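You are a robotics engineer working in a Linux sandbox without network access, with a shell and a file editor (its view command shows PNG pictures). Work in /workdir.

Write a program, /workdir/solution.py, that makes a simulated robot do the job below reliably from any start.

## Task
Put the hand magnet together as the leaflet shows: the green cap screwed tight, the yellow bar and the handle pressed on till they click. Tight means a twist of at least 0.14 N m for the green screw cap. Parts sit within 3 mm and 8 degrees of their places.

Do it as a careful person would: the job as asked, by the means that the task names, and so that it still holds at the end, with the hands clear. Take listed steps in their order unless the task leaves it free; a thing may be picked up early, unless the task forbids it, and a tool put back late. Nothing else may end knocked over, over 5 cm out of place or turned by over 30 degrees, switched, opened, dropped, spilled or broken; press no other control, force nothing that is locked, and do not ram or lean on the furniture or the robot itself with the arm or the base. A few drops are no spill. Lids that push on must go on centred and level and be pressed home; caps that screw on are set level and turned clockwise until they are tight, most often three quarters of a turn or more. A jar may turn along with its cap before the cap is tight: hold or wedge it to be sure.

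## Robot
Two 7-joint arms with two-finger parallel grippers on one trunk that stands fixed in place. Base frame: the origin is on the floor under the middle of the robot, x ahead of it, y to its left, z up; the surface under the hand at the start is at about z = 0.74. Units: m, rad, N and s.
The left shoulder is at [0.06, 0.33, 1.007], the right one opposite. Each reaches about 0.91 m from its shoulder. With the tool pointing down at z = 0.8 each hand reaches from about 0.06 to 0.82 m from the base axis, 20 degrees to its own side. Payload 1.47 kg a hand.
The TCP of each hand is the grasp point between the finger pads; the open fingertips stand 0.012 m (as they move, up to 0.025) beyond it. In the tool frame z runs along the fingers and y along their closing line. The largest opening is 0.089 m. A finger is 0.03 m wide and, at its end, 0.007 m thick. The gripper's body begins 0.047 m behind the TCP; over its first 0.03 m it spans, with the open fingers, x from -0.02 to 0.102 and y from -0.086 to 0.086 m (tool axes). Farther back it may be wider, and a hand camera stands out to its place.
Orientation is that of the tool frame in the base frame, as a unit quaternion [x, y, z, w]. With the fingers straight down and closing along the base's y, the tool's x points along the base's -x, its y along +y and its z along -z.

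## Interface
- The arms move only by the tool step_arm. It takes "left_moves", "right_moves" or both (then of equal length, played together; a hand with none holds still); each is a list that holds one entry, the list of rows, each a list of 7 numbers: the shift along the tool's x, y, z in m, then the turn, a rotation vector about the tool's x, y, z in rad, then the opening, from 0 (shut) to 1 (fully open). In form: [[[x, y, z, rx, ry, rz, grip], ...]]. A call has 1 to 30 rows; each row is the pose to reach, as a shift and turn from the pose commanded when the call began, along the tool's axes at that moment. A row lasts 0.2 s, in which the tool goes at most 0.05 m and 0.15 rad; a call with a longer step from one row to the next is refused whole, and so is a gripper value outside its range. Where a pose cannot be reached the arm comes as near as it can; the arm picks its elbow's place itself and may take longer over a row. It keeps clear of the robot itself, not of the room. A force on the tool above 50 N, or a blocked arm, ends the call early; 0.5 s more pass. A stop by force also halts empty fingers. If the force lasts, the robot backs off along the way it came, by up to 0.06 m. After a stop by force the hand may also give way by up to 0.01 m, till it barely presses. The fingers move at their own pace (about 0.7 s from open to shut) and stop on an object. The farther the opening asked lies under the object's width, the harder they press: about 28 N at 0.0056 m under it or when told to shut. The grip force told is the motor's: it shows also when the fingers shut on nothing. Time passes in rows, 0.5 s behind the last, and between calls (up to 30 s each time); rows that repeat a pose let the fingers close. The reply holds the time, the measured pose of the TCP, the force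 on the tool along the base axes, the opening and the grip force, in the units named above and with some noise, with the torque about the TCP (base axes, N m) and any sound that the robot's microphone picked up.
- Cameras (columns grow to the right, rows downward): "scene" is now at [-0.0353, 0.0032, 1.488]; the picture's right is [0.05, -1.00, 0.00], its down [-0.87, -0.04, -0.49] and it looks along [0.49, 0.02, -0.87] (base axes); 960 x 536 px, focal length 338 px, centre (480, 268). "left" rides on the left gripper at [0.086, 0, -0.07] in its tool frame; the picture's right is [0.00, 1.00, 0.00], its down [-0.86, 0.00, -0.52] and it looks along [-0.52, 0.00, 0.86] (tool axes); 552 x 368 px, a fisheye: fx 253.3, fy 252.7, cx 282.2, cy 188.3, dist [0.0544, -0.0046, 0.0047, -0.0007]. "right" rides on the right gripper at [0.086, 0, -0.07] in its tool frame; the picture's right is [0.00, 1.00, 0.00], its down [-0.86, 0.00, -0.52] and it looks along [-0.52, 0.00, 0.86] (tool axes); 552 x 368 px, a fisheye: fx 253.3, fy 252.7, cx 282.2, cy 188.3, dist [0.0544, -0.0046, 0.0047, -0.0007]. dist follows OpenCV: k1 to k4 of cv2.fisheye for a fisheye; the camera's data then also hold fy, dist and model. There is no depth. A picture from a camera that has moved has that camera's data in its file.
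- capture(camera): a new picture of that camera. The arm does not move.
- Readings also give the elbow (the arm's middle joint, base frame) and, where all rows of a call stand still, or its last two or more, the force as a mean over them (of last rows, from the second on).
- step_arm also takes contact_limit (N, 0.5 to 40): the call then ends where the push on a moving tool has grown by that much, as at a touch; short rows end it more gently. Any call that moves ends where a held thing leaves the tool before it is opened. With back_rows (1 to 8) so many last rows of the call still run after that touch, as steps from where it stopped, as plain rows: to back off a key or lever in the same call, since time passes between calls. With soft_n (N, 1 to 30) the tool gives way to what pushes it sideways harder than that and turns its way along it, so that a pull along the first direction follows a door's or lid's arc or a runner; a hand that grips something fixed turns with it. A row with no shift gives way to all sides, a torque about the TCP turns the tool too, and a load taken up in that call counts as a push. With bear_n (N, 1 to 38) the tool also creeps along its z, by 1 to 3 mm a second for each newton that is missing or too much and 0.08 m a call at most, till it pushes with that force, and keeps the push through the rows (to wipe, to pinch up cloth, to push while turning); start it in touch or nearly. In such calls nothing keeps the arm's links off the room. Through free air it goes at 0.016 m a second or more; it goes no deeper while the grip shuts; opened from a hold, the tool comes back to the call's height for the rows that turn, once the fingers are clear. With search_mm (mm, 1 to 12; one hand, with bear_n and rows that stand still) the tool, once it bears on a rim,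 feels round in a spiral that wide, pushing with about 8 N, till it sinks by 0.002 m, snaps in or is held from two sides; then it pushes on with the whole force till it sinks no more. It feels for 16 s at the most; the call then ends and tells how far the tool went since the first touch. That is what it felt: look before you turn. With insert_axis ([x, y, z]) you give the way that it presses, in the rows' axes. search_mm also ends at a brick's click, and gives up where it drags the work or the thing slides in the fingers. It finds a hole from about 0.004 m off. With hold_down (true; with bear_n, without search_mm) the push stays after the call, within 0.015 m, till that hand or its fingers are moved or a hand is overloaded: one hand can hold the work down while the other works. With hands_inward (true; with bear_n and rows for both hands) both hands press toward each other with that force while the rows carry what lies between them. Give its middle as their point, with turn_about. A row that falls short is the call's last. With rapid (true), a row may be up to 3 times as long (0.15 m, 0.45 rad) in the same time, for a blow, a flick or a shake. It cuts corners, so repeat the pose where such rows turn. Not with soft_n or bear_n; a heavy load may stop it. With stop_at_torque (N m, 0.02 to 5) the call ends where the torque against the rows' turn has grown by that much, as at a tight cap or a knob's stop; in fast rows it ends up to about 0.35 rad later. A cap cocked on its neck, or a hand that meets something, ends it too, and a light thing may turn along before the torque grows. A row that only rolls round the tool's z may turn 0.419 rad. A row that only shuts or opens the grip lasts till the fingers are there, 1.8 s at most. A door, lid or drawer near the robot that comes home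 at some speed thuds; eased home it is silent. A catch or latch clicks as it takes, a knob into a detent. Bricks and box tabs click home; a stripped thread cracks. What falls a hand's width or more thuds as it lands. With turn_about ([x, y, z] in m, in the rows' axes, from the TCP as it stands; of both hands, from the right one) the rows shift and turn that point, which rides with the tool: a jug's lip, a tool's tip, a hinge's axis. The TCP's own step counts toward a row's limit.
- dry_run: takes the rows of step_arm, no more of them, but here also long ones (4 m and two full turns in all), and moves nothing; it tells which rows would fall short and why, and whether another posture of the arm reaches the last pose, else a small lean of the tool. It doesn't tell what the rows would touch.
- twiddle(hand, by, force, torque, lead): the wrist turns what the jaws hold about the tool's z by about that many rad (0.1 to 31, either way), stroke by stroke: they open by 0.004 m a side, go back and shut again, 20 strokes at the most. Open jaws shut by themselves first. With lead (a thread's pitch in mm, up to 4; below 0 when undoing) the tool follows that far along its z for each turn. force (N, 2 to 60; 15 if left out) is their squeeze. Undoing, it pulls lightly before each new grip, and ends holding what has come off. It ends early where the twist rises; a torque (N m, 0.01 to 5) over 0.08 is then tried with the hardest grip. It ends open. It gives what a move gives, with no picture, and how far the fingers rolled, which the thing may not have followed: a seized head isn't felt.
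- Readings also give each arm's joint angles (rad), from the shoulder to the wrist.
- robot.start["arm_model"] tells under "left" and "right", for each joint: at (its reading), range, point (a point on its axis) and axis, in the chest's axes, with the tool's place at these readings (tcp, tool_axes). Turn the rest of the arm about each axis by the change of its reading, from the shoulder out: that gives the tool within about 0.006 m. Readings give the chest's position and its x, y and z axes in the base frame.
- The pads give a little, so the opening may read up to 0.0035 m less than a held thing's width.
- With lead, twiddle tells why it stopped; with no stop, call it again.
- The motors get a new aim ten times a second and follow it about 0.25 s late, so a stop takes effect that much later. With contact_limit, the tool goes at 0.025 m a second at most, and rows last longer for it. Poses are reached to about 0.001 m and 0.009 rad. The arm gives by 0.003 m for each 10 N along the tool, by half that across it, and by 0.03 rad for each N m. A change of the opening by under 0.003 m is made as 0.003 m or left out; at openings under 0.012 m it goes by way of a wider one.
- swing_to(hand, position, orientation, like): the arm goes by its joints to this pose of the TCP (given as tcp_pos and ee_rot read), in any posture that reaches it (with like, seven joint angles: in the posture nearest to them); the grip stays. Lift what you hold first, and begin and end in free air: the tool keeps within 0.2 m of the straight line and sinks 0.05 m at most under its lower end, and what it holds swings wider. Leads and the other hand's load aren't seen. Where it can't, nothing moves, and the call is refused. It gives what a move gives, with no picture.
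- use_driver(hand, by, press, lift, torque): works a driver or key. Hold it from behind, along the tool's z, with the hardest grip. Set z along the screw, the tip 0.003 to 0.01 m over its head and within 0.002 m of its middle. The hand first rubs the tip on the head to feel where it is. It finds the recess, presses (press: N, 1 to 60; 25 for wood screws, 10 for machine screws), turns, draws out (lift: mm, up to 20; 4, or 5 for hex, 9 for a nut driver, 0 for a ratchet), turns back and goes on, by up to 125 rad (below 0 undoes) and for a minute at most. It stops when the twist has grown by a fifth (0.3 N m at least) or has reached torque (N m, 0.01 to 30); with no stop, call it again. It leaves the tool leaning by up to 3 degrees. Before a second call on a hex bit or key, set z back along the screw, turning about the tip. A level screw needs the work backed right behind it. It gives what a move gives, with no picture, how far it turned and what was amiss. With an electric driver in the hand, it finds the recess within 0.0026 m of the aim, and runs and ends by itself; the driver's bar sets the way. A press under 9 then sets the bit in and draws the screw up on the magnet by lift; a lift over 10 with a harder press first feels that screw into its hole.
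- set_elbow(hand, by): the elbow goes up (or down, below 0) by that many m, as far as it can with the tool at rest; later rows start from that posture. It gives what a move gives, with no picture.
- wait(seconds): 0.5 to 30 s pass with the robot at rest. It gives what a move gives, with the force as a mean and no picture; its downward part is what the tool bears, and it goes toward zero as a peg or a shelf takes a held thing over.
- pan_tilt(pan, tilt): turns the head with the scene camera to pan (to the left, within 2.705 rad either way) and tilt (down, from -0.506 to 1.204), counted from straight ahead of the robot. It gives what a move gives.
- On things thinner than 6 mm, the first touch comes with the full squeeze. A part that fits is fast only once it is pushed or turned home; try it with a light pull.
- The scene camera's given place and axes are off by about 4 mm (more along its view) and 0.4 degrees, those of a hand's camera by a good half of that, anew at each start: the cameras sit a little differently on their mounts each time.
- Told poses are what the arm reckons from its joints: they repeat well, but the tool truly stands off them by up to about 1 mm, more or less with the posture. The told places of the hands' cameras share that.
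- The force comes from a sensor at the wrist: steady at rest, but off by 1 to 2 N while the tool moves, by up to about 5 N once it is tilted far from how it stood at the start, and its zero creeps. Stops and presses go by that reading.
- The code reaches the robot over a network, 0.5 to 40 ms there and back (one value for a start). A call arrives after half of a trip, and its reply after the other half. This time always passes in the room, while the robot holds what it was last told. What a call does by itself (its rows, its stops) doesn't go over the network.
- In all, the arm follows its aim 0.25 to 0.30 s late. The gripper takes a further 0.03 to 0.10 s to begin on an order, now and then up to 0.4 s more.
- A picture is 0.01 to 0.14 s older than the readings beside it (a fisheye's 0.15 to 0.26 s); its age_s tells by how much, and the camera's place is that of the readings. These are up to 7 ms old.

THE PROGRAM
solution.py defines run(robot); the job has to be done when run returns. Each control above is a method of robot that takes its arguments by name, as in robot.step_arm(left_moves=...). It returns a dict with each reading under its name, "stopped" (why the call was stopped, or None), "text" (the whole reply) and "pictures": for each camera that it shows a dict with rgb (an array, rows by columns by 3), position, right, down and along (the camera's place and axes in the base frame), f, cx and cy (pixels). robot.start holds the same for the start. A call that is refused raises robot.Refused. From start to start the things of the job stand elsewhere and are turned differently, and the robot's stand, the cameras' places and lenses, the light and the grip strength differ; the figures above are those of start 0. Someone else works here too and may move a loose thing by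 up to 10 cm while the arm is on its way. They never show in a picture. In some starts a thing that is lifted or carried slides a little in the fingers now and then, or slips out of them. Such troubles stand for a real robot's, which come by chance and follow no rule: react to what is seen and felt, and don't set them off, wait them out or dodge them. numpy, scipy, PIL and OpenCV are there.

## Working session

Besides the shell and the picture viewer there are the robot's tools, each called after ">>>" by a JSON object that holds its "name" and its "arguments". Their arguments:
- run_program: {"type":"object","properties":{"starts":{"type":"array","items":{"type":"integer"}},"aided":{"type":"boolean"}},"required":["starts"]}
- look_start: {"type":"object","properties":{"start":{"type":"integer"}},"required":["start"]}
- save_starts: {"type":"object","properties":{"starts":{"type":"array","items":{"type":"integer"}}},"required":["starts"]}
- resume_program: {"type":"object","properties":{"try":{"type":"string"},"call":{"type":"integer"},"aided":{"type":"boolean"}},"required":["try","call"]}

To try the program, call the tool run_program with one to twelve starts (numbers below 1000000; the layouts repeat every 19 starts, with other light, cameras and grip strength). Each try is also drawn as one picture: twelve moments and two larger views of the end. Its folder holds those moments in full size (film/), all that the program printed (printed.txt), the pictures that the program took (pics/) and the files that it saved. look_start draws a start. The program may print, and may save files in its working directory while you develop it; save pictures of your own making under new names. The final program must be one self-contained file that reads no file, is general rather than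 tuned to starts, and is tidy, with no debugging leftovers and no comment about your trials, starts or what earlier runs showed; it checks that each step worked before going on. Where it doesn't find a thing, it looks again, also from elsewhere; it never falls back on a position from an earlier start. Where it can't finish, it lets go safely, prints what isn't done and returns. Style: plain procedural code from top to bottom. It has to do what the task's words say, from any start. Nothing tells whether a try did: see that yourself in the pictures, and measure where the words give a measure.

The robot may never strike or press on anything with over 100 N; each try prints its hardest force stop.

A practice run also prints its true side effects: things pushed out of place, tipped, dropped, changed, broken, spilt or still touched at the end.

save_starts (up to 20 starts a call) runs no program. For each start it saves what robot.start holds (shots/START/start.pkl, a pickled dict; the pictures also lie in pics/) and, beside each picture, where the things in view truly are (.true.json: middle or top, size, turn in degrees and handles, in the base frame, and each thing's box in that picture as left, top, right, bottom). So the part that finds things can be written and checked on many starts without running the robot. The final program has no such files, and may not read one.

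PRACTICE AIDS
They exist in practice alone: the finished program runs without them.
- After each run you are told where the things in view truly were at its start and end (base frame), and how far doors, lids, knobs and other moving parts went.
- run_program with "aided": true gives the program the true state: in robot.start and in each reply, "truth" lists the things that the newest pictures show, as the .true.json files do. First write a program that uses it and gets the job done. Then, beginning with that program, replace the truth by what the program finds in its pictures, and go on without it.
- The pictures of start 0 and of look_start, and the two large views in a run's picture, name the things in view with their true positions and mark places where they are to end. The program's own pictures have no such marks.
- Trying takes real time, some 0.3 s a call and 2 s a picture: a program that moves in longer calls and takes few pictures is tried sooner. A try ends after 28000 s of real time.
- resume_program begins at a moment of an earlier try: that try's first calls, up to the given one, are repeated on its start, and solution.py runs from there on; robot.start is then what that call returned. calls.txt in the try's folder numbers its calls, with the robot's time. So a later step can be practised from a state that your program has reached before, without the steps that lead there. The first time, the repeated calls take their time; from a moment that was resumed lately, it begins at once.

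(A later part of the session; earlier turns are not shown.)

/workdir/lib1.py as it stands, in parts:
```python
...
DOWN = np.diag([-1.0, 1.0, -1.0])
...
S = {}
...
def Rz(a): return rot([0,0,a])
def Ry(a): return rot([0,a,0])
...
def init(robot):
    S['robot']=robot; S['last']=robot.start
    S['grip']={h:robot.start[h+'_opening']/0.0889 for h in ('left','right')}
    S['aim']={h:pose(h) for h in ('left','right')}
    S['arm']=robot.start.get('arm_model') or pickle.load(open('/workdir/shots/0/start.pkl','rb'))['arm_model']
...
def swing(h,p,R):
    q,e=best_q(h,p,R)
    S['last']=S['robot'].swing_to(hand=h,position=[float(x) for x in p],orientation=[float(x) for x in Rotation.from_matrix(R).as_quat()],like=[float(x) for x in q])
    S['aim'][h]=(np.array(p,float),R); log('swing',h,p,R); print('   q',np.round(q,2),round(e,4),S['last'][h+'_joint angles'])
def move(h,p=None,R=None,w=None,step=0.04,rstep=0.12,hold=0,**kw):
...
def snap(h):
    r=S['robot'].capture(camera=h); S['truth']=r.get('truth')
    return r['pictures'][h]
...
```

```bash
cd /workdir
cat > main0.py <<'E'
def run(robot):
    init(robot)
    T={t['name']:t for t in robot.start['truth']['things']} if isinstance(robot.start['truth'],dict) else {t['name']:t for t in robot.start['truth']}
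    out=[]
    def shot(tag,h):
        p=snap(h); r=S['last']
        out.append(dict(tag=tag,hand=h,pic=p,truth=S['truth'],tcp=r.get(h+'_tcp_pos'),quat=r.get(h+'_ee_rot'),w=r.get(h+'_opening')))
    FLIP=Rz(np.pi)@DOWN; CAM=np.array([0.086,0,-0.07])
    def park(h):
        s=1 if h=='left' else -1
        swing(h,[0.22,0.55*s,1.02],Rz(s*np.pi/2)@DOWN)
    for h in('left','right'): park(h)
    S['last']=robot.pan_tilt(pan=0,tilt=1.0)
    shot('scene','scene')
    B=np.array(T['magnet work board']['centre']); C=np.array(T['magnet can']['centre'])
    for h,s in(('left',1),('right',-1)):
        R=Ry(-0.54)@FLIP
        for dy in(0.3,0.17,0.04):
            c=np.array([B[0]-0.04,B[1]+s*dy,0.99])
            if dy==0.3: swing(h,c-R@CAM,R)
            move(h,c-R@CAM,R,w=0.089,hold=2); shot('survey',h)
        c=np.array([B[0]-0.1,B[1]+s*0.17,0.99])
        for w in(0.04,0.012):
            move(h,c-R@CAM,R,w=w,hold=4); shot('fingers',h)
        move(h,w=0.089,hold=2)
        for yaw in (np.pi,np.pi/2,-np.pi/2,0):
            R=Rz(yaw)@DOWN
            swing(h,[C[0],C[1],0.95],R); move(h,[C[0],C[1],0.885],hold=3); shot('can',h); move(h,[C[0],C[1],0.95])
        park(h)
    pickle.dump(out,open('views.pkl','wb'))
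E
cat lib1.py main0.py > solution.py
```

```text
(no output)
```

>>> {"name": "run_program", "arguments": {"starts": [0,1,2,3,4,5,6,7,8,9], "aided": true}}

```text
start 0: the program ran to its end; ended at 90 s after 62 calls; force stops 0; side effects: none; picture: runs/011_start0/film.png
truly, at the start (base frame, m): brass pull rod middle [0.381, -0.059, 0.801], turned 48.0 degrees; ring magnet middle [0.27, 0.191, 0.746], turned -127.0 degrees; buffer ring middle [0.343, 0.323, 0.753], turned -99.0 degrees; return spring middle [0.397, 0.21, 0.765], turned -88.0 degrees; green screw cap middle [0.467, -0.111, 0.757], turned 12.0 degrees; yellow release bar middle [0.313, -0.111, 0.757], turned -170.0 degrees; bow handle middle [0.382, -0.213, 0.764], turned -139.0 degrees; magnet can middle [0.44, 0.08, 0.782], turned -90.0 degrees; magnet work board middle [0.41, 0.08, 0.754], turned -90.0 degrees; bright steel tab middle [0.575, -0.381, 0.764], turned -90.0 degrees; black plastic sleeve middle [0.575, -0.417, 0.761], turned -90.0 degrees; black plastic sleeve middle [0.625, -0.399, 0.761], turned -90.0 degrees; rusty reject tab middle [0.575, -0.453, 0.764], turned -90.0 degrees; bright steel tab middle [0.625, -0.435, 0.764], turned -90.0 degrees; hand magnet leaflet middle [0.712, 0.159, 0.873], turned -100.0 degrees
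truly, at the end (base frame, m): brass pull rod middle [0.381, -0.059, 0.801], turned 48.0 degrees; ring magnet middle [0.27, 0.191, 0.746], turned -127.0 degrees; buffer ring middle [0.343, 0.323, 0.753], turned -99.0 degrees; return spring middle [0.397, 0.21, 0.765], turned -88.0 degrees; green screw cap middle [0.467, -0.111, 0.757], turned 12.0 degrees; yellow release bar middle [0.313, -0.111, 0.757], turned -170.0 degrees; bow handle middle [0.382, -0.213, 0.764], turned -139.0 degrees; bright steel tab middle [0.575, -0.489, 0.764], turned -90.0 degrees; rusty reject tab middle [0.575, -0.453, 0.764], turned -90.0 degrees
 err [ 0.5 -0.2 -0.3] [0.002 0.002 0.001] F [-0.3, -0.3, 0.1] T [0.05, -0.09, 0.04] w 0.0889 0.1 []
swing right t 67.3 at [0.4401 0.0797 0.9496] err [ 0.1 -0.3 -0.4] [-0.004  0.002 -0.002] F [-0.1, -0.2, -0.5] T [0.03, -0.03, 0.0] w 0.0889 0.1 []
   q [ 0.77  0.31  0.06  1.69 -0.02  1.14  0.84] 0.0 [0.78, 0.314, 0.051, 1.689, -0.019, 1.143, 0.838]
move right t 68.9 at [0.4397 0.0798 0.8848] err [-0.3 -0.2 -0.2] [-0.004  0.     0.   ] F [0.3, 0.1, 0.0] T [-0.03, 0.04, 0.0] w 0.0889 0.1 []
move right t 69.8 at [0.4398 0.0797 0.9499] err [-0.2 -0.3 -0.1] [-0.004  0.    -0.002] F [0.4, 0.5, -0.4] T [-0.07, 0.05, 0.0] w 0.0889 0.0 []
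swing right t 72.4 at [0.4404 0.0797 0.9498] err [ 0.4 -0.3 -0.2] [ 0.001  0.001 -0.003] F [0.2, 0.1, -0.1] T [-0.01, 0.03, 0.0] w 0.0889 0.0 []
   q [ 0.79  0.31  0.04  1.69 -0.01  1.14  2.4 ] 0.0 [0.785, 0.311, 0.042, 1.693, -0.012, 1.138, 2.405]
move right t 73.9 at [0.4397 0.0803 0.8847] err [-0.3  0.3 -0.3] [ 0.001  0.001 -0.003] F [0.2, 0.0, -0.2] T [0.0, 0.02, 0.0] w 0.0889 0.0 []
move right t 74.9 at [0.44   0.0794 0.9496] err [ 0.  -0.6 -0.4] [ 0.     0.003 -0.003] F [0.3, 0.3, -0.5] T [-0.04, 0.04, 0.0] w 0.0889 0.1 []
swing right t 79.2 at [0.4401 0.0802 0.9503] err [0.1 0.2 0.3] [ 0.    -0.003  0.003] F [0.2, 0.1, -0.5] T [-0.02, 0.03, 0.0] w 0.0889 0.0 []
   q [ 0.76  0.31  0.07  1.69 -0.02  1.14 -0.73] 0.0 [0.705, 0.311, 0.138, 1.695, -0.051, 1.136, -0.716]
move right t 80.7 at [0.4399 0.0799 0.885 ] err [-0.1 -0.1  0. ] [ 0.    -0.003 -0.   ] F [-0.1, 0.0, 0.0] T [-0.01, -0.01, -0.01] w 0.0889 0.1 []
move right t 81.7 at [0.4397 0.0795 0.9495] err [-0.3 -0.5 -0.5] [ 0.    -0.003 -0.   ] F [0.0, 0.1, -0.5] T [-0.02, 0.0, 0.01] w 0.0889 0.1 []
swing right t 84.2 at [0.4396 0.0802 0.9497] err [-0.4  0.2 -0.3] [-0.004  0.002  0.002] F [0.3, -0.2, -0.2] T [0.03, 0.04, 0.0] w 0.0889 0.2 []
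   q [ 0.75  0.31  0.08  1.69 -0.03  1.14 -2.3 ] 0.0 [0.7, 0.316, 0.145, 1.689, -0.051, 1.143, -2.286]
move right t 85.7 at [0.4397 0.08   0.8852] err [-0.3  0.   0.2] [-0.004  0.002  0.002] F [0.1, 0.4, 0.5] T [-0.05, 0.01, -0.01] w 0.0889 0.1 []
move right t 86.7 at [0.4397 0.0792 0.9496] err [-0.3 -0.8 -0.4] [-0.004  0.002  0.   ] F [0.4, 0.3, 0.0] T [-0.06, 0.06, 0.0] w 0.0889 0.1 []
swing right t 89.6 at [ 0.221  -0.5497  1.0201] err [1.  0.3 0.1] [-0.     0.003  0.001] F [-0.1, 0.2, 0.1] T [-0.03, -0.02, 0.0] w 0.0889 0.0 []
   q [-0.43 -0.79 -0.37  2.49 -0.26  1.41 -2.22] 0.0 [-0.447, -0.782, -0.356, 2.492, -0.253, 1.407, -2.236]

start 1: the program ran to its end; ended at 87 s after 62 calls; force stops 0; side effects: none; picture: runs/011_start1/film.png
truly, at the start (base frame, m): brass pull rod middle [0.253, 0.193, 0.745], turned -144.0 degrees; ring magnet middle [0.41, 0.321, 0.755], turned 16.0 degrees; buffer ring middle [0.506, 0.304, 0.753], turned -158.0 degrees; return spring middle [0.477, 0.186, 0.765], turned -144.0 degrees; green screw cap middle [0.336, 0.024, 0.756], turned 44.0 degrees; yellow release bar middle [0.361, -0.126, 0.757], turned -109.0 degrees; bow handle middle [0.501, -0.076, 0.769], turned -171.0 degrees; magnet can middle [0.49, 0.08, 0.782], turned -90.0 degrees; magnet work board middle [0.46, 0.08, 0.754], turned -90.0 degrees; hand magnet leaflet middle [0.768, -0.006, 0.873], turned -102.0 degrees; bright steel tab middle [0.625, -0.381, 0.764], turned -90.0 degrees
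truly, at the end (base frame, m): brass pull rod middle [0.253, 0.193, 0.745], turned -144.0 degrees; ring magnet middle [0.41, 0.321, 0.755], turned 16.0 degrees; buffer ring middle [0.506, 0.304, 0.753], turned -158.0 degrees; return spring middle [0.477, 0.186, 0.765], turned -144.0 degrees; green screw cap middle [0.336, 0.024, 0.756], turned 44.0 degrees; yellow release bar middle [0.361, -0.126, 0.757], turned -109.0 degrees; bow handle middle [0.501, -0.076, 0.769], turned -171.0 degrees
 at [ 0.322  -0.09    0.8853] err [-0.2  0.  -0.4] [ 0.001 -0.    -0.004] F [0.2, 1.3, 0.3] T [-0.16, 0.05, -0.09] w 0.0888 0.0 []
swing right t 65.5 at [0.4903 0.0801 0.95  ] err [0.3 0.1 0. ] [0.006 0.004 0.002] F [0.0, 0.2, 0.1] T [-0.03, 0.01, 0.01] w 0.0888 0.1 []
   q [ 0.73  0.44  0.04  1.51 -0.02  1.19  0.77] 0.0 [0.723, 0.435, 0.047, 1.513, -0.016, 1.192, 0.77]
move right t 67.0 at [0.49   0.0804 0.8853] err [0.  0.4 0.3] [-0.    -0.002  0.004] F [0.1, 0.1, -0.1] T [-0.02, 0.02, 0.02] w 0.0888 0.1 []
move right t 68.0 at [0.4899 0.0801 0.9496] err [-0.1  0.1 -0.4] [0.    0.    0.002] F [0.2, -0.3, -0.2] T [0.05, 0.02, 0.01] w 0.0888 0.1 []
swing right t 70.5 at [0.4899 0.0799 0.95  ] err [-0.1 -0.1  0. ] [-0.001 -0.001  0.003] F [0.2, 0.2, 0.1] T [-0.03, 0.03, 0.01] w 0.0888 0.1 []
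   q [ 0.74  0.44  0.02  1.51 -0.01  1.19  2.34] 0.0 [0.777, 0.435, -0.019, 1.515, 0.005, 1.192, 2.328]
move right t 72.0 at [0.4898 0.0799 0.8845] err [-0.2 -0.1 -0.5] [-0.001 -0.001  0.003] F [0.2, 0.2, 0.1] T [-0.04, 0.05, 0.01] w 0.0888 0.1 []
move right t 72.9 at [0.4901 0.0799 0.9498] err [ 0.1 -0.1 -0.2] [-0.001 -0.001  0.003] F [0.9, 1.2, -0.2] T [-0.17, 0.14, -0.01] w 0.0888 0.1 []
swing right t 77.1 at [0.4904 0.0796 0.9503] err [ 0.4 -0.4  0.3] [ 0.003  0.    -0.   ] F [0.0, 0.2, 0.1] T [-0.03, 0.0, 0.0] w 0.0888 0.0 []
   q [ 0.72  0.44  0.06  1.51 -0.03  1.19 -0.79] 0.0 [0.677, 0.436, 0.105, 1.511, -0.045, 1.196, -0.782]
move right t 78.7 at [0.4893 0.0797 0.8847] err [-0.7 -0.3 -0.3] [ 0.  0. -0.] F [0.0, 0.1, 0.1] T [-0.01, 0.01, 0.01] w 0.0888 0.1 []
move right t 79.6 at [0.4901 0.0797 0.9498] err [ 0.1 -0.3 -0.2] [ 0.001  0.001 -0.   ] F [0.2, 0.0, 0.0] T [-0.02, 0.04, 0.01] w 0.0888 0.1 []
swing right t 82.1 at [0.4899 0.0801 0.9503] err [-0.1  0.1  0.3] [0.    0.002 0.   ] F [0.2, -0.1, 0.3] T [0.0, 0.03, 0.01] w 0.0888 0.0 []
   q [ 0.7   0.44  0.07  1.51 -0.03  1.19 -2.36] 0.0 [0.646, 0.438, 0.147, 1.511, -0.066, 1.197, -2.339]
move right t 83.6 at [0.4902 0.0802 0.8852] err [0.2 0.2 0.2] [0.    0.002 0.   ] F [0.1, 0.0, 0.2] T [0.0, 0.03, 0.0] w 0.0888 0.1 []
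move right t 84.5 at [0.4896 0.0805 0.9494] err [-0.4  0.5 -0.6] [0.    0.002 0.002] F [-0.1, -0.3, 0.0] T [0.05, -0.01, 0.0] w 0.0888 0.0 []
swing right t 86.6 at [ 0.2187 -0.5502  1.0199] err [-1.3 -0.2 -0.1] [ 0.001  0.001 -0.   ] F [0.3, 0.6, 0.2] T [-0.09, 0.05, 0.0] w 0.0888 0.1 []
   q [-0.43 -0.79 -0.37  2.49 -0.26  1.41 -2.22] 0.0 [-0.452, -0.787, -0.36, 2.494, -0.253, 1.407, -2.239]

start 2: the program ran to its end; ended at 88 s after 62 calls; force stops 0; side effects: none; picture: runs/011_start2/film.png
truly, at the start (base frame, m): brass pull rod middle [0.375, 0.147, 0.801], turned -105.0 degrees; ring magnet middle [0.401, 0.32, 0.755], turned 69.0 degrees; buffer ring middle [0.25, 0.041, 0.744], turned -24.0 degrees; return spring middle [0.456, 0.024, 0.765], turned -22.0 degrees; green screw cap middle [0.463, -0.126, 0.757], turned -75.0 degrees; yellow release bar middle [0.312, 0.213, 0.757], turned 60.0 degrees; bow handle middle [0.366, -0.05, 0.769], turned 107.0 degrees; magnet can middle [0.44, 0.08, 0.782], turned -90.0 degrees; magnet work board middle [0.41, 0.08, 0.754], turned -90.0 degrees; bright steel tab middle [0.575, -0.381, 0.764], turned -90.0 degrees; hand magnet leaflet middle [0.724, 0.058, 0.873], turned -77.0 degrees; black plastic sleeve middle [0.575, -0.417, 0.761], turned -90.0 degrees; black plastic sleeve middle [0.625, -0.399, 0.761], turned -90.0 degrees; rusty reject tab middle [0.575, -0.453, 0.764], turned -90.0 degrees; bright steel tab middle [0.625, -0.435, 0.764], turned -90.0 degrees
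truly, at the end (base frame, m): brass pull rod middle [0.375, 0.147, 0.801], turned -105.0 degrees; ring magnet middle [0.401, 0.32, 0.755], turned 69.0 degrees; buffer ring middle [0.25, 0.041, 0.744], turned -24.0 degrees; return spring middle [0.456, 0.024, 0.765], turned -22.0 degrees; green screw cap middle [0.463, -0.126, 0.757], turned -75.0 degrees; yellow release bar middle [0.312, 0.213, 0.757], turned 60.0 degrees; bow handle middle [0.366, -0.05, 0.769], turned 107.0 degrees; bright steel tab middle [0.575, -0.489, 0.764], turned -90.0 degrees; rusty reject tab middle [0.575, -0.453, 0.764], turned -90.0 degrees
0.  -0.1 -0.4] [ 0.001 -0.    -0.002] F [0.8, 0.1, 1.4] T [-0.02, 0.21, -0.01] w 0.0887 0.1 []
swing right t 65.5 at [0.4405 0.0793 0.9502] err [ 0.5 -0.7  0.2] [ 0.     0.    -0.004] F [0.5, 0.0, 0.5] T [-0.01, 0.07, -0.01] w 0.0887 0.1 []
   q [ 0.77  0.31  0.06  1.69 -0.02  1.14  0.84] 0.0 [0.78, 0.311, 0.047, 1.693, -0.016, 1.14, 0.836]
move right t 67.0 at [0.4396 0.0803 0.885 ] err [-0.4  0.3  0. ] [ 0.     0.    -0.002] F [0.0, 0.0, 0.3] T [0.0, 0.0, -0.01] w 0.0887 0.1 []
move right t 68.0 at [0.4394 0.0799 0.95  ] err [-0.6 -0.1  0. ] [ 0.     0.    -0.002] F [0.5, 0.1, 0.6] T [-0.01, 0.07, -0.01] w 0.0887 0.1 []
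swing right t 70.5 at [0.4401 0.0799 0.95  ] err [ 0.1 -0.1  0. ] [ 0.003 -0.     0.   ] F [0.3, -0.3, 0.4] T [0.02, 0.05, 0.0] w 0.0887 0.2 []
   q [ 0.79  0.31  0.04  1.69 -0.01  1.14  2.4 ] 0.0 [0.806, 0.309, 0.019, 1.695, -0.005, 1.136, 2.398]
move right t 72.0 at [0.4397 0.0796 0.8849] err [-0.3 -0.4 -0.1] [ 0.003 -0.     0.003] F [0.4, 0.1, 0.3] T [-0.03, 0.06, -0.01] w 0.0887 0.1 []
move right t 73.0 at [0.4399 0.0799 0.9499] err [-0.1 -0.1 -0.1] [ 0.003 -0.     0.003] F [0.4, -0.3, -0.4] T [0.04, 0.06, -0.01] w 0.0887 0.0 []
swing right t 77.2 at [0.4403 0.08   0.9496] err [ 0.3  0.  -0.4] [-0.     0.003 -0.003] F [0.4, -0.1, 0.2] T [0.0, 0.05, -0.01] w 0.0887 0.0 []
   q [ 0.76  0.31  0.07  1.69 -0.02  1.14 -0.73] 0.0 [0.766, 0.312, 0.065, 1.691, -0.021, 1.14, -0.733]
move right t 78.8 at [0.4401 0.0797 0.8852] err [ 0.1 -0.3  0.2] [-0.     0.003 -0.003] F [0.8, -0.2, 0.5] T [0.02, 0.11, -0.01] w 0.0887 0.0 []
move right t 79.7 at [0.4395 0.0797 0.9501] err [-0.5 -0.3  0.1] [-0.001  0.001 -0.003] F [0.5, 0.3, 0.2] T [-0.06, 0.07, -0.01] w 0.0887 0.0 []
swing right t 82.2 at [0.44   0.0803 0.9502] err [0.  0.3 0.2] [ 0.    -0.002 -0.002] F [0.4, 0.2, 0.5] T [-0.04, 0.06, -0.01] w 0.0887 0.0 []
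   q [ 0.75  0.31  0.08  1.69 -0.03  1.14 -2.3 ] 0.0 [0.702, 0.314, 0.141, 1.691, -0.051, 1.138, -2.283]
move right t 83.8 at [0.4396 0.0796 0.8847] err [-0.4 -0.4 -0.3] [ 0.    -0.002 -0.004] F [0.5, 0.3, 0.4] T [-0.04, 0.07, -0.01] w 0.0887 0.1 []
move right t 84.9 at [0.4399 0.0795 0.9499] err [-0.1 -0.5 -0.1] [ 0.    -0.002 -0.004] F [0.3, 0.2, 0.7] T [-0.03, 0.04, -0.01] w 0.0887 0.0 []
swing right t 87.7 at [ 0.2211 -0.55    1.0197] err [ 1.1  0.  -0.3] [ 0.003  0.    -0.003] F [0.7, 0.0, 0.2] T [-0.01, 0.1, -0.01] w 0.0887 0.1 []
   q [-0.43 -0.79 -0.37  2.49 -0.26  1.41 -2.22] 0.0 [-0.449, -0.782, -0.36, 2.491, -0.25, 1.405, -2.236]

start 3: the program ran to its end; ended at 88 s after 62 calls; force stops 0; side effects: none; picture: runs/011_start3/film.png
truly, at the start (base frame, m): brass pull rod middle [0.368, 0.4, 0.752], turned -171.0 degrees; ring magnet middle [0.467, 0.277, 0.755], turned 70.0 degrees; buffer ring middle [0.37, 0.099, 0.753], turned 165.0 degrees; return spring middle [0.467, -0.032, 0.765], turned 142.0 degrees; green screw cap middle [0.332, 0.006, 0.757], turned -106.0 degrees; yellow release bar middle [0.274, -0.089, 0.748], turned 102.0 degrees; bow handle middle [0.45, -0.219, 0.764], turned 10.0 degrees; magnet can middle [0.44, 0.03, 0.782], turned -90.0 degrees; magnet work board middle [0.41, 0.03, 0.754], turned -90.0 degrees; hand magnet leaflet middle [0.686, -0.025, 0.873], turned -98.0 degrees
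truly, at the end (base frame, m): brass pull rod middle [0.368, 0.4, 0.752], turned -171.0 degrees; ring magnet middle [0.467, 0.277, 0.755], turned 70.0 degrees; buffer ring middle [0.37, 0.099, 0.753], turned 165.0 degrees; return spring middle [0.467, -0.032, 0.765], turned 142.0 degrees; green screw cap middle [0.332, 0.006, 0.757], turned -106.0 degrees; yellow release bar middle [0.274, -0.089, 0.748], turned 102.0 degrees; bow handle middle [0.45, -0.219, 0.764], turned 10.0 degrees; bright steel tab middle [0.575, -0.539, 0.764], turned -90.0 degrees; rusty reject tab middle [0.575, -0.503, 0.764], turned -90.0 degrees; black plastic sleeve middle [0.575, -0.467, 0.761], turned -90.0 degrees
0.1  0.2] [ 0.001 -0.     0.002] F [-0.2, 0.0, -0.1] T [0.0, -0.03, 0.01] w 0.0887 0.0 []
swing right t 66.9 at [0.4405 0.0294 0.9497] err [ 0.5 -0.6 -0.3] [ 0.002 -0.002 -0.004] F [0.1, -0.6, -0.3] T [0.07, 0.03, 0.0] w 0.0887 0.0 []
   q [ 0.71  0.19  0.05  1.85 -0.01  1.1   0.77] 0.0 [0.747, 0.19, 0.012, 1.857, -0.002, 1.093, 0.763]
move right t 68.5 at [0.4395 0.0302 0.8848] err [-0.5  0.2 -0.2] [-0.    -0.002 -0.002] F [-0.2, -0.1, 0.1] T [0.02, -0.03, 0.0] w 0.0887 0.0 []
move right t 69.4 at [0.4393 0.0297 0.9501] err [-0.7 -0.3  0.1] [-0.    -0.004 -0.002] F [-0.2, -0.5, -0.3] T [0.08, -0.03, 0.0] w 0.0887 0.0 []
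swing right t 71.9 at [0.4405 0.0298 0.9502] err [ 0.5 -0.2  0.2] [-0.001 -0.001  0.   ] F [-0.2, -0.3, 0.1] T [0.05, -0.02, 0.01] w 0.0887 0.1 []
   q [ 0.72  0.19  0.04  1.85 -0.01  1.1   2.34] 0.0 [0.745, 0.192, 0.016, 1.852, -0.005, 1.098, 2.332]
move right t 73.5 at [0.44   0.0301 0.8851] err [0.  0.1 0.1] [-0.003  0.     0.003] F [-0.1, 0.0, 0.1] T [0.0, -0.01, 0.01] w 0.0887 0.1 []
move right t 74.4 at [0.4397 0.0299 0.9504] err [-0.3 -0.1  0.4] [-0.001 -0.001  0.003] F [-0.1, -0.2, 0.1] T [0.05, -0.01, 0.0] w 0.0887 0.1 []
swing right t 78.7 at [0.4402 0.0305 0.9501] err [0.2 0.5 0.1] [ 0.003  0.    -0.   ] F [-0.1, -0.2, 0.2] T [0.04, -0.01, 0.01] w 0.0887 0.1 []
   q [ 0.7   0.19  0.06  1.85 -0.01  1.1  -0.8 ] 0.0 [0.67, 0.194, 0.096, 1.854, -0.019, 1.094, -0.798]
move right t 80.2 at [0.4398 0.0297 0.8851] err [-0.2 -0.3  0.1] [ 0.003  0.    -0.003] F [-0.1, -0.3, -0.1] T [0.05, -0.01, 0.01] w 0.0887 0.1 []
move right t 81.2 at [0.4395 0.0294 0.95  ] err [-0.5 -0.6  0. ] [ 0.003  0.    -0.003] F [-0.4, -0.4, -0.3] T [0.05, -0.04, 0.0] w 0.0887 0.1 []
swing right t 83.7 at [0.44   0.0296 0.9501] err [ 0.  -0.4  0.1] [0.002 0.002 0.006] F [-0.1, -0.2, -0.1] T [0.03, 0.0, 0.0] w 0.0887 0.0 []
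   q [ 0.69  0.19  0.07  1.85 -0.01  1.1  -2.37] 0.0 [0.592, 0.194, 0.178, 1.855, -0.035, 1.096, -2.363]
move right t 85.2 at [0.4397 0.0301 0.8852] err [-0.3  0.1  0.2] [0.002 0.002 0.002] F [-0.1, -0.1, 0.1] T [0.02, -0.02, 0.02] w 0.0887 0.0 []
move right t 86.1 at [0.4398 0.0299 0.95  ] err [-0.2 -0.1  0. ] [0.002 0.002 0.002] F [-0.4, -0.2, -0.3] T [0.03, -0.05, -0.01] w 0.0887 0.1 []
swing right t 88.3 at [ 0.2191 -0.5499  1.0196] err [-0.9  0.1 -0.4] [ 0.003  0.    -0.003] F [-0.2, 0.0, -0.1] T [0.02, -0.03, 0.01] w 0.0887 0.0 []
   q [-0.43 -0.79 -0.37  2.49 -0.26  1.41 -2.22] 0.0 [-0.454, -0.785, -0.358, 2.494, -0.251, 1.407, -2.236]

start 4: the program ran to its end; ended at 89 s after 62 calls; force stops 0; side effects: none; picture: runs/011_start4/film.png
truly, at the start (base frame, m): brass pull rod middle [0.464, -0.089, 0.801], turned 161.0 degrees; ring magnet middle [0.386, 0.029, 0.754], turned -62.0 degrees; buffer ring middle [0.355, 0.213, 0.744], turned 175.0 degrees; return spring middle [0.519, -0.059, 0.765], turned 54.0 degrees; green screw cap middle [0.569, -0.176, 0.757], turned -117.0 degrees; yellow release bar middle [0.375, -0.127, 0.748], turned 87.0 degrees; bow handle middle [0.489, 0.14, 0.77], turned 89.0 degrees; magnet can middle [0.54, 0.03, 0.782], turned -90.0 degrees; magnet work board middle [0.51, 0.03, 0.754], turned -90.0 degrees; hand magnet leaflet middle [0.771, 0.106, 0.873], turned -92.0 degrees
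truly, at the end (base frame, m): brass pull rod middle [0.464, -0.089, 0.801], turned 161.0 degrees; ring magnet middle [0.386, 0.029, 0.754], turned -62.0 degrees; buffer ring middle [0.355, 0.213, 0.744], turned 175.0 degrees; return spring middle [0.519, -0.059, 0.765], turned 54.0 degrees; green screw cap middle [0.569, -0.176, 0.757], turned -117.0 degrees; yellow release bar middle [0.375, -0.127, 0.748], turned 87.0 degrees; bow handle middle [0.489, 0.14, 0.77], turned 89.0 degrees
 0.3724 -0.1398  0.8857] err [ 0.2  0.2 -0. ] [ 0.001  0.002 -0.002] F [0.0, -0.4, -0.2] T [0.05, -0.04, 0.03] w 0.0883 0.1 []
swing right t 66.5 at [0.5399 0.0302 0.9498] err [-0.1  0.2 -0.2] [0. 0. 0.] F [0.9, 0.6, -0.1] T [-0.1, 0.13, 0.0] w 0.0883 0.1 []
   q [ 0.63  0.46  0.02  1.48 -0.01  1.21  0.65] 0.0 [0.62, 0.457, 0.03, 1.48, -0.014, 1.204, 0.653]
move right t 68.1 at [0.54   0.0299 0.8849] err [ 0.  -0.1 -0.1] [ 0.002 -0.002 -0.002] F [0.6, -0.2, 0.2] T [0.03, 0.09, -0.01] w 0.0883 0.0 []
move right t 69.3 at [0.5399 0.03   0.9499] err [-0.1  0.  -0.1] [ 0.002 -0.002 -0.002] F [0.7, -0.1, 0.5] T [0.01, 0.11, -0.01] w 0.0883 0.1 []
swing right t 71.8 at [0.5398 0.0301 0.95  ] err [-0.2  0.1  0. ] [-0.001 -0.001 -0.003] F [0.7, 0.0, -0.2] T [0.0, 0.09, -0.01] w 0.0883 0.0 []
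   q [ 0.64  0.46  0.    1.48 -0.    1.21  2.21] 0.0 [0.651, 0.456, -0.009, 1.48, 0.002, 1.204, 2.215]
move right t 73.4 at [0.5401 0.0299 0.885 ] err [ 0.1 -0.1  0. ] [ 0.     0.    -0.001] F [0.5, 0.0, 0.2] T [0.02, 0.07, -0.01] w 0.0883 0.0 []
move right t 74.4 at [0.5397 0.0295 0.9502] err [-0.3 -0.5  0.2] [-0.    -0.003 -0.001] F [0.7, 0.0, -0.1] T [0.01, 0.1, -0.01] w 0.0883 0.1 []
swing right t 78.7 at [0.54   0.0303 0.9503] err [0.  0.3 0.3] [ 0.    -0.003 -0.003] F [0.8, 0.3, 0.4] T [-0.03, 0.11, 0.0] w 0.0883 0.1 []
   q [ 0.62  0.46  0.04  1.48 -0.02  1.21 -0.92] 0.0 [0.586, 0.457, 0.075, 1.48, -0.037, 1.204, -0.904]
move right t 80.2 at [0.5399 0.03   0.8849] err [-0.1  0.  -0.1] [ 0.    -0.003 -0.003] F [0.5, 0.0, 0.3] T [0.0, 0.06, -0.01] w 0.0883 0.0 []
move right t 81.2 at [0.5393 0.0295 0.9498] err [-0.7 -0.5 -0.2] [ 0.    -0.003 -0.003] F [0.8, 0.2, 0.0] T [-0.03, 0.11, -0.02] w 0.0883 0.1 []
swing right t 83.8 at [0.5401 0.0299 0.9502] err [ 0.1 -0.1  0.2] [0.002 0.    0.004] F [0.7, -0.1, 0.3] T [0.02, 0.09, 0.0] w 0.0883 0.1 []
   q [ 0.6   0.46  0.05  1.48 -0.02  1.21 -2.48] 0.0 [0.571, 0.457, 0.094, 1.48, -0.042, 1.206, -2.475]
move right t 85.4 at [0.5398 0.0299 0.8852] err [-0.2 -0.1  0.2] [0.002 0.    0.002] F [0.8, 0.0, 0.2] T [0.0, 0.11, 0.0] w 0.0883 0.0 []
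move right t 86.4 at [0.5398 0.03   0.9496] err [-0.2  0.  -0.4] [0.002 0.    0.002] F [0.7, -0.5, -0.2] T [0.06, 0.09, -0.02] w 0.0883 0.1 []
swing right t 88.7 at [ 0.2198 -0.5501  1.02  ] err [-0.2 -0.1  0. ] [ 0.004 -0.001 -0.003] F [0.5, 0.0, 0.0] T [0.01, 0.06, -0.01] w 0.0883 0.0 []
   q [-0.43 -0.79 -0.37  2.49 -0.26  1.41 -2.22] 0.0 [-0.454, -0.784, -0.358, 2.494, -0.25, 1.405, -2.239]

start 5: the program ran to its end; ended at 89 s after 62 calls; force stops 0; side effects: none; picture: runs/011_start5/film.png
truly, at the start (base frame, m): brass pull rod middle [0.422, 0.105, 0.801], turned 38.0 degrees; ring magnet middle [0.419, 0.299, 0.755], turned 132.0 degrees; buffer ring middle [0.248, 0.18, 0.744], turned 143.0 degrees; return spring middle [0.267, -0.121, 0.748], turned 91.0 degrees; green screw cap middle [0.286, 0.059, 0.756], turned 15.0 degrees; yellow release bar middle [0.262, -0.042, 0.748], turned 23.0 degrees; bow handle middle [0.438, -0.141, 0.771], turned -97.0 degrees; magnet can middle [0.44, 0.03, 0.782], turned -90.0 degrees; magnet work board middle [0.41, 0.03, 0.754], turned -90.0 degrees; hand magnet leaflet middle [0.714, -0.011, 0.873], turned -76.0 degrees; bright steel tab middle [0.575, -0.431, 0.764], turned -90.0 degrees; black plastic sleeve middle [0.575, -0.467, 0.761], turned -90.0 degrees
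truly, at the end (base frame, m): brass pull rod middle [0.422, 0.105, 0.801], turned 38.0 degrees; ring magnet middle [0.419, 0.299, 0.755], turned 132.0 degrees; buffer ring middle [0.248, 0.18, 0.744], turned 143.0 degrees; return spring middle [0.267, -0.121, 0.748], turned 91.0 degrees; green screw cap middle [0.286, 0.059, 0.756], turned 15.0 degrees; yellow release bar middle [0.262, -0.042, 0.748], turned 23.0 degrees; bow handle middle [0.438, -0.141, 0.771], turned -97.0 degrees; bright steel tab middle [0.575, -0.539, 0.764], turned -90.0 degrees; rusty reject tab middle [0.575, -0.503, 0.764], turned -90.0 degrees; black plastic sleeve middle [0.575, -0.467, 0.761], turned -90.0 degrees
5 -0.1399  0.8857] err [ 0.3  0.1 -0. ] [-0.003  0.002 -0.003] F [-0.8, 0.0, 0.1] T [0.0, -0.1, 0.01] w 0.0888 0.1 []
swing right t 67.2 at [0.4399 0.0301 0.9502] err [-0.1  0.1  0.2] [-0.002  0.002 -0.002] F [-0.3, -0.1, 0.0] T [0.0, -0.04, 0.01] w 0.0888 0.0 []
   q [ 0.71  0.19  0.05  1.85 -0.01  1.1   0.77] 0.0 [0.738, 0.194, 0.023, 1.85, -0.007, 1.1, 0.766]
move right t 68.8 at [0.4397 0.0299 0.8847] err [-0.3 -0.1 -0.3] [-0.002  0.    -0.002] F [-0.2, -0.2, 0.3] T [0.02, -0.04, 0.0] w 0.0888 0.1 []
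move right t 69.8 at [0.4397 0.0302 0.9497] err [-0.3  0.2 -0.3] [-0.002  0.002 -0.002] F [-0.5, -0.1, -0.1] T [0.01, -0.08, 0.0] w 0.0888 0.0 []
swing right t 72.3 at [0.4396 0.0306 0.9503] err [-0.4  0.6  0.3] [0. 0. 0.] F [0.1, 0.1, 0.1] T [-0.01, 0.01, 0.0] w 0.0888 0.0 []
   q [ 0.72  0.19  0.04  1.85 -0.01  1.1   2.34] 0.0 [0.756, 0.192, 0.003, 1.854, 0.0, 1.096, 2.33]
move right t 73.8 at [0.4401 0.03   0.8852] err [0.1 0.  0.2] [0.    0.    0.003] F [0.0, -0.2, 0.3] T [0.03, -0.01, 0.0] w 0.0888 0.1 []
move right t 74.8 at [0.4402 0.03   0.95  ] err [0.2 0.  0. ] [0.    0.    0.001] F [-0.2, 0.2, -0.5] T [-0.04, -0.02, -0.01] w 0.0888 0.1 []
swing right t 79.0 at [0.4402 0.0303 0.9501] err [0.2 0.3 0.1] [ 0.    -0.003 -0.001] F [-0.1, 0.1, 0.4] T [-0.02, -0.02, 0.0] w 0.0888 0.0 []
   q [ 0.7   0.19  0.06  1.85 -0.01  1.1  -0.8 ] 0.0 [0.653, 0.194, 0.113, 1.854, -0.026, 1.094, -0.792]
move right t 80.6 at [0.4399 0.0298 0.8848] err [-0.1 -0.2 -0.2] [ 0.    -0.003 -0.001] F [-0.3, -0.2, 0.2] T [0.02, -0.03, 0.01] w 0.0888 0.0 []
move right t 81.5 at [0.4394 0.0297 0.9496] err [-0.6 -0.3 -0.4] [ 0.    -0.003 -0.003] F [-0.4, 0.1, 0.0] T [-0.02, -0.05, 0.0] w 0.0888 0.0 []
swing right t 84.0 at [0.4402 0.0296 0.95  ] err [ 0.2 -0.4  0. ] [0.004 0.    0.004] F [-0.5, -0.2, 0.2] T [0.01, -0.08, 0.0] w 0.0888 0.1 []
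   q [ 0.69  0.19  0.07  1.85 -0.01  1.1  -2.37] 0.0 [0.641, 0.19, 0.126, 1.857, -0.024, 1.093, -2.37]
move right t 85.6 at [0.4401 0.0295 0.8851] err [ 0.1 -0.5  0.1] [0.004 0.    0.002] F [0.3, -0.3, -0.1] T [0.04, 0.04, -0.01] w 0.0888 0.1 []
move right t 86.5 at [0.4397 0.0296 0.9498] err [-0.3 -0.4 -0.2] [ 0.004 -0.002  0.002] F [-0.1, -0.1, -0.3] T [0.0, -0.02, -0.01] w 0.0888 0.1 []
swing right t 88.7 at [ 0.2191 -0.5502  1.0201] err [-0.9 -0.2  0.1] [ 0.001 -0.001 -0.006] F [-0.1, -0.4, 0.2] T [0.05, -0.03, 0.0] w 0.0888 0.0 []
   q [-0.43 -0.79 -0.37  2.49 -0.26  1.41 -2.22] 0.0 [-0.452, -0.787, -0.358, 2.494, -0.251, 1.407, -2.234]

start 6: the program ran to its end; ended at 86 s after 62 calls; force stops 0; side effects: none; picture: runs/011_start6/film.png
truly, at the start (base frame, m): brass pull rod middle [0.474, -0.225, 0.801], turned 92.0 degrees; ring magnet middle [0.425, 0.038, 0.755], turned -90.0 degrees; buffer ring middle [0.507, 0.027, 0.753], turned -108.0 degrees; return spring middle [0.534, 0.08, 0.765], turned -98.0 degrees; green screw cap middle [0.547, -0.295, 0.757], turned 121.0 degrees; yellow release bar middle [0.455, -0.094, 0.757], turned 100.0 degrees; bow handle middle [0.437, -0.314, 0.765], turned 4.0 degrees; magnet can middle [0.54, -0.07, 0.782], turned -90.0 degrees; magnet work board middle [0.51, -0.07, 0.754], turned -90.0 degrees; hand magnet leaflet middle [0.8, -0.116, 0.873], turned -79.0 degrees
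truly, at the end (base frame, m): brass pull rod middle [0.474, -0.225, 0.801], turned 92.0 degrees; ring magnet middle [0.425, 0.038, 0.755], turned -90.0 degrees; buffer ring middle [0.507, 0.027, 0.753], turned -108.0 degrees; return spring middle [0.534, 0.08, 0.765], turned -98.0 degrees; green screw cap middle [0.547, -0.295, 0.757], turned 121.0 degrees; yellow release bar middle [0.455, -0.094, 0.757], turned 100.0 degrees; bow handle middle [0.437, -0.314, 0.765], turned 4.0 degrees
0.002] F [-0.2, 1.4, -0.3] T [-0.18, -0.07, -0.11] w 0.0888 0.2 []
swing right t 64.0 at [ 0.5405 -0.0699  0.95  ] err [0.5 0.1 0. ] [ 0.006 -0.     0.   ] F [0.1, -0.4, 0.1] T [0.06, 0.02, -0.01] w 0.0888 0.1 []
   q [ 0.5   0.27 -0.    1.75  0.    1.12  0.5 ] 0.0 [0.485, 0.267, 0.009, 1.754, 0.002, 1.119, 0.494]
move right t 65.6 at [ 0.5399 -0.0703  0.8852] err [-0.1 -0.3  0.2] [-0.004 -0.002  0.   ] F [-0.1, -0.2, -0.3] T [0.04, -0.03, -0.01] w 0.0888 0.0 []
move right t 66.5 at [ 0.5398 -0.0703  0.9494] err [-0.2 -0.3 -0.6] [-0.004 -0.002  0.   ] F [0.0, 0.0, -0.2] T [0.02, 0.0, -0.01] w 0.0888 0.0 []
swing right t 69.0 at [ 0.5398 -0.0701  0.9498] err [-0.2 -0.1 -0.2] [-0.001  0.001  0.   ] F [0.2, -0.3, 0.2] T [0.06, 0.03, -0.01] w 0.0888 0.1 []
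   q [ 0.51  0.27 -0.02  1.75  0.    1.12  2.06] 0.0 [0.55, 0.269, -0.061, 1.752, 0.016, 1.124, 2.056]
move right t 70.6 at [ 0.5401 -0.07    0.885 ] err [0.1 0.  0. ] [-0.001  0.001  0.003] F [0.3, -0.4, 0.4] T [0.07, 0.04, -0.01] w 0.0888 0.0 []
move right t 71.5 at [ 0.5396 -0.0699  0.9497] err [-0.4  0.1 -0.3] [-0.003  0.     0.003] F [0.0, -0.1, -0.2] T [0.02, -0.01, -0.01] w 0.0888 0.0 []
swing right t 75.8 at [ 0.5405 -0.0698  0.9502] err [0.5 0.2 0.2] [ 0.001 -0.001  0.001] F [-0.2, -0.1, -0.1] T [0.03, -0.02, -0.01] w 0.0888 0.2 []
   q [ 0.49  0.27  0.01  1.75 -0.    1.12 -1.07] 0.0 [0.468, 0.265, 0.031, 1.756, -0.007, 1.119, -1.072]
move right t 77.3 at [ 0.5404 -0.0708  0.885 ] err [ 0.4 -0.8  0. ] [ 0.001 -0.001  0.001] F [-0.1, -0.1, 0.0] T [0.03, -0.02, -0.01] w 0.0888 0.0 []
move right t 78.5 at [ 0.5395 -0.0703  0.9504] err [-0.5 -0.3  0.4] [ 0.003 -0.003  0.001] F [0.1, -0.2, 0.2] T [0.04, 0.0, -0.02] w 0.0888 0.1 []
swing right t 80.9 at [ 0.5403 -0.07    0.9503] err [0.3 0.  0.3] [0.    0.    0.002] F [-0.1, -0.2, -0.1] T [0.03, -0.03, -0.01] w 0.0888 0.0 []
   q [ 0.44  0.27  0.06  1.75 -0.02  1.12 -2.63] 0.0 [0.367, 0.269, 0.147, 1.752, -0.042, 1.122, -2.618]
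move right t 82.5 at [ 0.54   -0.0702  0.8849] err [ 0.  -0.2 -0.1] [0. 0. 0.] F [0.3, -0.5, 0.1] T [0.09, 0.04, -0.01] w 0.0888 0.1 []
move right t 83.6 at [ 0.5398 -0.0698  0.9507] err [-0.2  0.2  0.7] [ 0.002 -0.002  0.   ] F [-0.1, -0.1, 0.2] T [0.02, -0.02, 0.0] w 0.0888 0.0 []
swing right t 86.3 at [ 0.2215 -0.5499  1.02  ] err [1.5 0.1 0. ] [-0.001 -0.001  0.003] F [0.1, -0.1, -0.1] T [0.02, 0.01, 0.0] w 0.0888 0.2 []
   q [-0.43 -0.79 -0.37  2.49 -0.26  1.41 -2.22] 0.0 [-0.449, -0.782, -0.356, 2.492, -0.251, 1.403, -2.236]

start 7: the program ran to its end; ended at 90 s after 62 calls; force stops 0; side effects: none; picture: runs/011_start7/film.png
truly, at the start (base frame, m): brass pull rod middle [0.377, 0.006, 0.801], turned 180.0 degrees; ring magnet middle [0.375, 0.096, 0.755], turned 58.0 degrees; buffer ring middle [0.409, -0.054, 0.753], turned 78.0 degrees; return spring middle [0.367, 0.186, 0.765], turned 156.0 degrees; green screw cap middle [0.52, -0.14, 0.757], turned -90.0 degrees; yellow release bar middle [0.315, -0.142, 0.748], turned -165.0 degrees; bow handle middle [0.434, -0.127, 0.769], turned 124.0 degrees; magnet can middle [0.49, -0.02, 0.782], turned -90.0 degrees; magnet work board middle [0.46, -0.02, 0.754], turned -90.0 degrees; hand magnet leaflet middle [0.788, -0.005, 0.873], turned -72.0 degrees
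truly, at the end (base frame, m): brass pull rod middle [0.377, 0.006, 0.801], turned 180.0 degrees; ring magnet middle [0.375, 0.096, 0.755], turned 58.0 degrees; buffer ring middle [0.409, -0.054, 0.753], turned 78.0 degrees; return spring middle [0.367, 0.186, 0.765], turned 156.0 degrees; green screw cap middle [0.52, -0.14, 0.757], turned -90.0 degrees; yellow release bar middle [0.315, -0.142, 0.748], turned -165.0 degrees; bow handle middle [0.434, -0.127, 0.769], turned 124.0 degrees
 F [1.7, 0.3, -0.2] T [-0.05, 0.2, -0.02] w 0.0888 0.0 []
swing right t 68.6 at [ 0.4902 -0.0208  0.9501] err [ 0.2 -0.8  0.1] [-0.002  0.006 -0.002] F [0.3, 0.2, 0.1] T [-0.02, 0.04, -0.01] w 0.0888 0.0 []
   q [ 0.6   0.21  0.02  1.82 -0.01  1.1   0.63] 0.0 [0.642, 0.216, -0.021, 1.822, 0.007, 1.108, 0.62]
move right t 70.2 at [ 0.4902 -0.0204  0.8852] err [ 0.2 -0.4  0.2] [ 0.002 -0.     0.   ] F [0.2, -0.1, 0.3] T [0.01, 0.03, 0.0] w 0.0888 0.0 []
move right t 71.2 at [ 0.4898 -0.0207  0.9496] err [-0.2 -0.7 -0.4] [ 0.002 -0.     0.   ] F [0.1, 0.2, -0.2] T [-0.04, 0.01, -0.01] w 0.0888 0.0 []
swing right t 73.8 at [ 0.4903 -0.0204  0.9501] err [ 0.3 -0.4  0.1] [-0.    -0.003  0.   ] F [0.5, 0.0, 0.1] T [-0.01, 0.06, 0.0] w 0.0888 0.0 []
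   q [ 0.61  0.21  0.01  1.83 -0.    1.1   2.2 ] 0.0 [0.663, 0.213, -0.044, 1.826, 0.009, 1.101, 2.189]
move right t 75.3 at [ 0.49   -0.0206  0.8846] err [ 0.  -0.6 -0.4] [-0.    -0.003  0.003] F [0.2, 0.0, 0.2] T [0.0, 0.03, -0.01] w 0.0888 0.1 []
move right t 76.4 at [ 0.4901 -0.0201  0.9495] err [ 0.1 -0.1 -0.5] [-0.    -0.003  0.003] F [0.0, -0.2, -0.4] T [0.02, -0.01, -0.01] w 0.0888 0.1 []
swing right t 80.7 at [ 0.4901 -0.02    0.9497] err [ 0.1  0.  -0.3] [-0.001  0.004 -0.003] F [0.3, 0.0, 0.2] T [0.0, 0.03, -0.01] w 0.0888 0.1 []
   q [ 0.59  0.21  0.03  1.82 -0.01  1.1  -0.94] 0.0 [0.536, 0.218, 0.096, 1.82, -0.023, 1.108, -0.929]
move right t 82.2 at [ 0.4897 -0.0201  0.8846] err [-0.3 -0.1 -0.4] [-0.001  0.004 -0.003] F [0.6, 0.2, 0.0] T [-0.04, 0.08, 0.0] w 0.0888 0.1 []
move right t 83.2 at [ 0.4896 -0.0202  0.9499] err [-0.4 -0.2 -0.1] [-0.001  0.004 -0.003] F [0.1, 0.2, -0.2] T [-0.02, 0.01, -0.01] w 0.0888 0.1 []
swing right t 85.8 at [ 0.4901 -0.0197  0.9503] err [0.1 0.3 0.3] [ 0.    -0.002  0.002] F [0.4, 0.0, 0.2] T [0.0, 0.06, -0.01] w 0.0888 0.0 []
   q [ 0.59  0.21  0.04  1.82 -0.01  1.1  -2.51] 0.0 [0.529, 0.215, 0.106, 1.826, -0.026, 1.101, -2.501]
move right t 87.4 at [ 0.4899 -0.0199  0.8851] err [-0.1  0.1  0.1] [ 0.    -0.002  0.002] F [0.5, 0.1, -0.2] T [-0.02, 0.07, 0.0] w 0.0888 0.0 []
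move right t 88.4 at [ 0.4894 -0.02    0.9496] err [-0.6  0.  -0.4] [ 0.    -0.002  0.002] F [0.0, -0.4, 0.1] T [0.05, -0.01, -0.01] w 0.0888 0.1 []
swing right t 90.3 at [ 0.2191 -0.5508  1.0202] err [-0.9 -0.8  0.2] [ 0.003 -0.006 -0.003] F [0.4, 0.2, 0.1] T [-0.03, 0.06, -0.01] w 0.0888 0.0 []
   q [-0.43 -0.79 -0.37  2.49 -0.26  1.41 -2.22] 0.0 [-0.452, -0.787, -0.363, 2.492, -0.251, 1.405, -2.239]

start 8: the program ran to its end; ended at 87 s after 62 calls; force stops 0; side effects: none; picture: runs/011_start8/film.png
truly, at the start (base frame, m): brass pull rod middle [0.353, -0.016, 0.801], turned -12.0 degrees; ring magnet middle [0.392, 0.14, 0.755], turned 120.0 degrees; buffer ring middle [0.336, -0.206, 0.752], turned -81.0 degrees; return spring middle [0.393, 0.21, 0.765], turned 180.0 degrees; green screw cap middle [0.492, -0.11, 0.757], turned 71.0 degrees; yellow release bar middle [0.478, 0.045, 0.757], turned 9.0 degrees; bow handle middle [0.414, -0.281, 0.767], turned 50.0 degrees; magnet can middle [0.49, -0.02, 0.782], turned -90.0 degrees; magnet work board middle [0.46, -0.02, 0.754], turned -90.0 degrees; hand magnet leaflet middle [0.781, -0.04, 0.873], turned -106.0 degrees
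truly, at the end (base frame, m): brass pull rod middle [0.353, -0.016, 0.801], turned -12.0 degrees; ring magnet middle [0.392, 0.14, 0.755], turned 120.0 degrees; buffer ring middle [0.336, -0.206, 0.752], turned -81.0 degrees; return spring middle [0.393, 0.21, 0.765], turned 180.0 degrees; green screw cap middle [0.492, -0.11, 0.757], turned 71.0 degrees; yellow release bar middle [0.478, 0.045, 0.757], turned 9.0 degrees; bow handle middle [0.414, -0.281, 0.767], turned 50.0 degrees
0.2, 0.3, -0.6] T [-0.04, -0.06, -0.01] w 0.0888 0.0 []
swing right t 66.1 at [ 0.4902 -0.0203  0.9502] err [ 0.2 -0.3  0.2] [ 0.004 -0.     0.   ] F [-0.8, 0.6, 0.1] T [-0.1, -0.12, 0.0] w 0.0888 0.1 []
   q [ 0.6   0.21  0.02  1.83 -0.01  1.1   0.63] 0.0 [0.653, 0.213, -0.033, 1.827, 0.01, 1.101, 0.616]
move right t 67.6 at [ 0.4896 -0.0203  0.8853] err [-0.4 -0.3  0.3] [ 0.004 -0.     0.   ] F [-0.5, -0.1, 0.0] T [0.01, -0.07, 0.0] w 0.0888 0.1 []
move right t 68.5 at [ 0.4899 -0.02    0.9507] err [-0.1  0.   0.7] [ 0.004 -0.002  0.   ] F [-0.1, 0.3, -0.1] T [-0.05, 0.0, 0.0] w 0.0888 0.0 []
swing right t 71.0 at [ 0.4901 -0.0195  0.9504] err [0.1 0.5 0.4] [ 0.001 -0.004  0.003] F [-0.6, 0.8, 0.4] T [-0.12, -0.1, -0.01] w 0.0888 0.1 []
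   q [ 0.61  0.21  0.01  1.83 -0.    1.1   2.2 ] 0.0 [0.634, 0.213, -0.009, 1.826, 0.002, 1.1, 2.194]
move right t 72.6 at [ 0.4902 -0.0201  0.8847] err [ 0.2 -0.1 -0.3] [-0.    -0.003  0.003] F [-0.4, 0.3, -0.2] T [-0.04, -0.06, 0.0] w 0.0888 0.1 []
move right t 73.5 at [ 0.4897 -0.0202  0.9507] err [-0.3 -0.2  0.7] [ 0.001 -0.004  0.003] F [-0.4, 0.4, -0.1] T [-0.07, -0.06, 0.0] w 0.0888 0.0 []
swing right t 77.8 at [ 0.4901 -0.0199  0.9505] err [0.1 0.1 0.5] [ 0.001 -0.004 -0.003] F [-0.2, 0.2, 0.2] T [-0.03, -0.03, 0.0] w 0.0888 0.0 []
   q [ 0.59  0.21  0.03  1.83 -0.01  1.1  -0.94] 0.0 [0.52, 0.213, 0.113, 1.827, -0.028, 1.1, -0.925]
move right t 79.3 at [ 0.4899 -0.02    0.8848] err [-0.1  0.  -0.2] [ 0.001 -0.001 -0.003] F [-0.6, 0.1, 0.1] T [-0.01, -0.09, 0.0] w 0.0888 0.0 []
move right t 80.2 at [ 0.4901 -0.0202  0.95  ] err [ 0.1 -0.2  0. ] [ 0.001 -0.004 -0.003] F [0.0, 0.2, -0.3] T [-0.03, -0.01, 0.0] w 0.0888 0.0 []
swing right t 82.8 at [ 0.4898 -0.0198  0.9504] err [-0.2  0.2  0.4] [-0.002 -0.002 -0.002] F [-0.2, 0.2, 0.1] T [-0.03, -0.03, 0.0] w 0.0888 0.2 []
   q [ 0.59  0.21  0.04  1.82 -0.01  1.1  -2.51] 0.0 [0.503, 0.215, 0.134, 1.826, -0.033, 1.103, -2.491]
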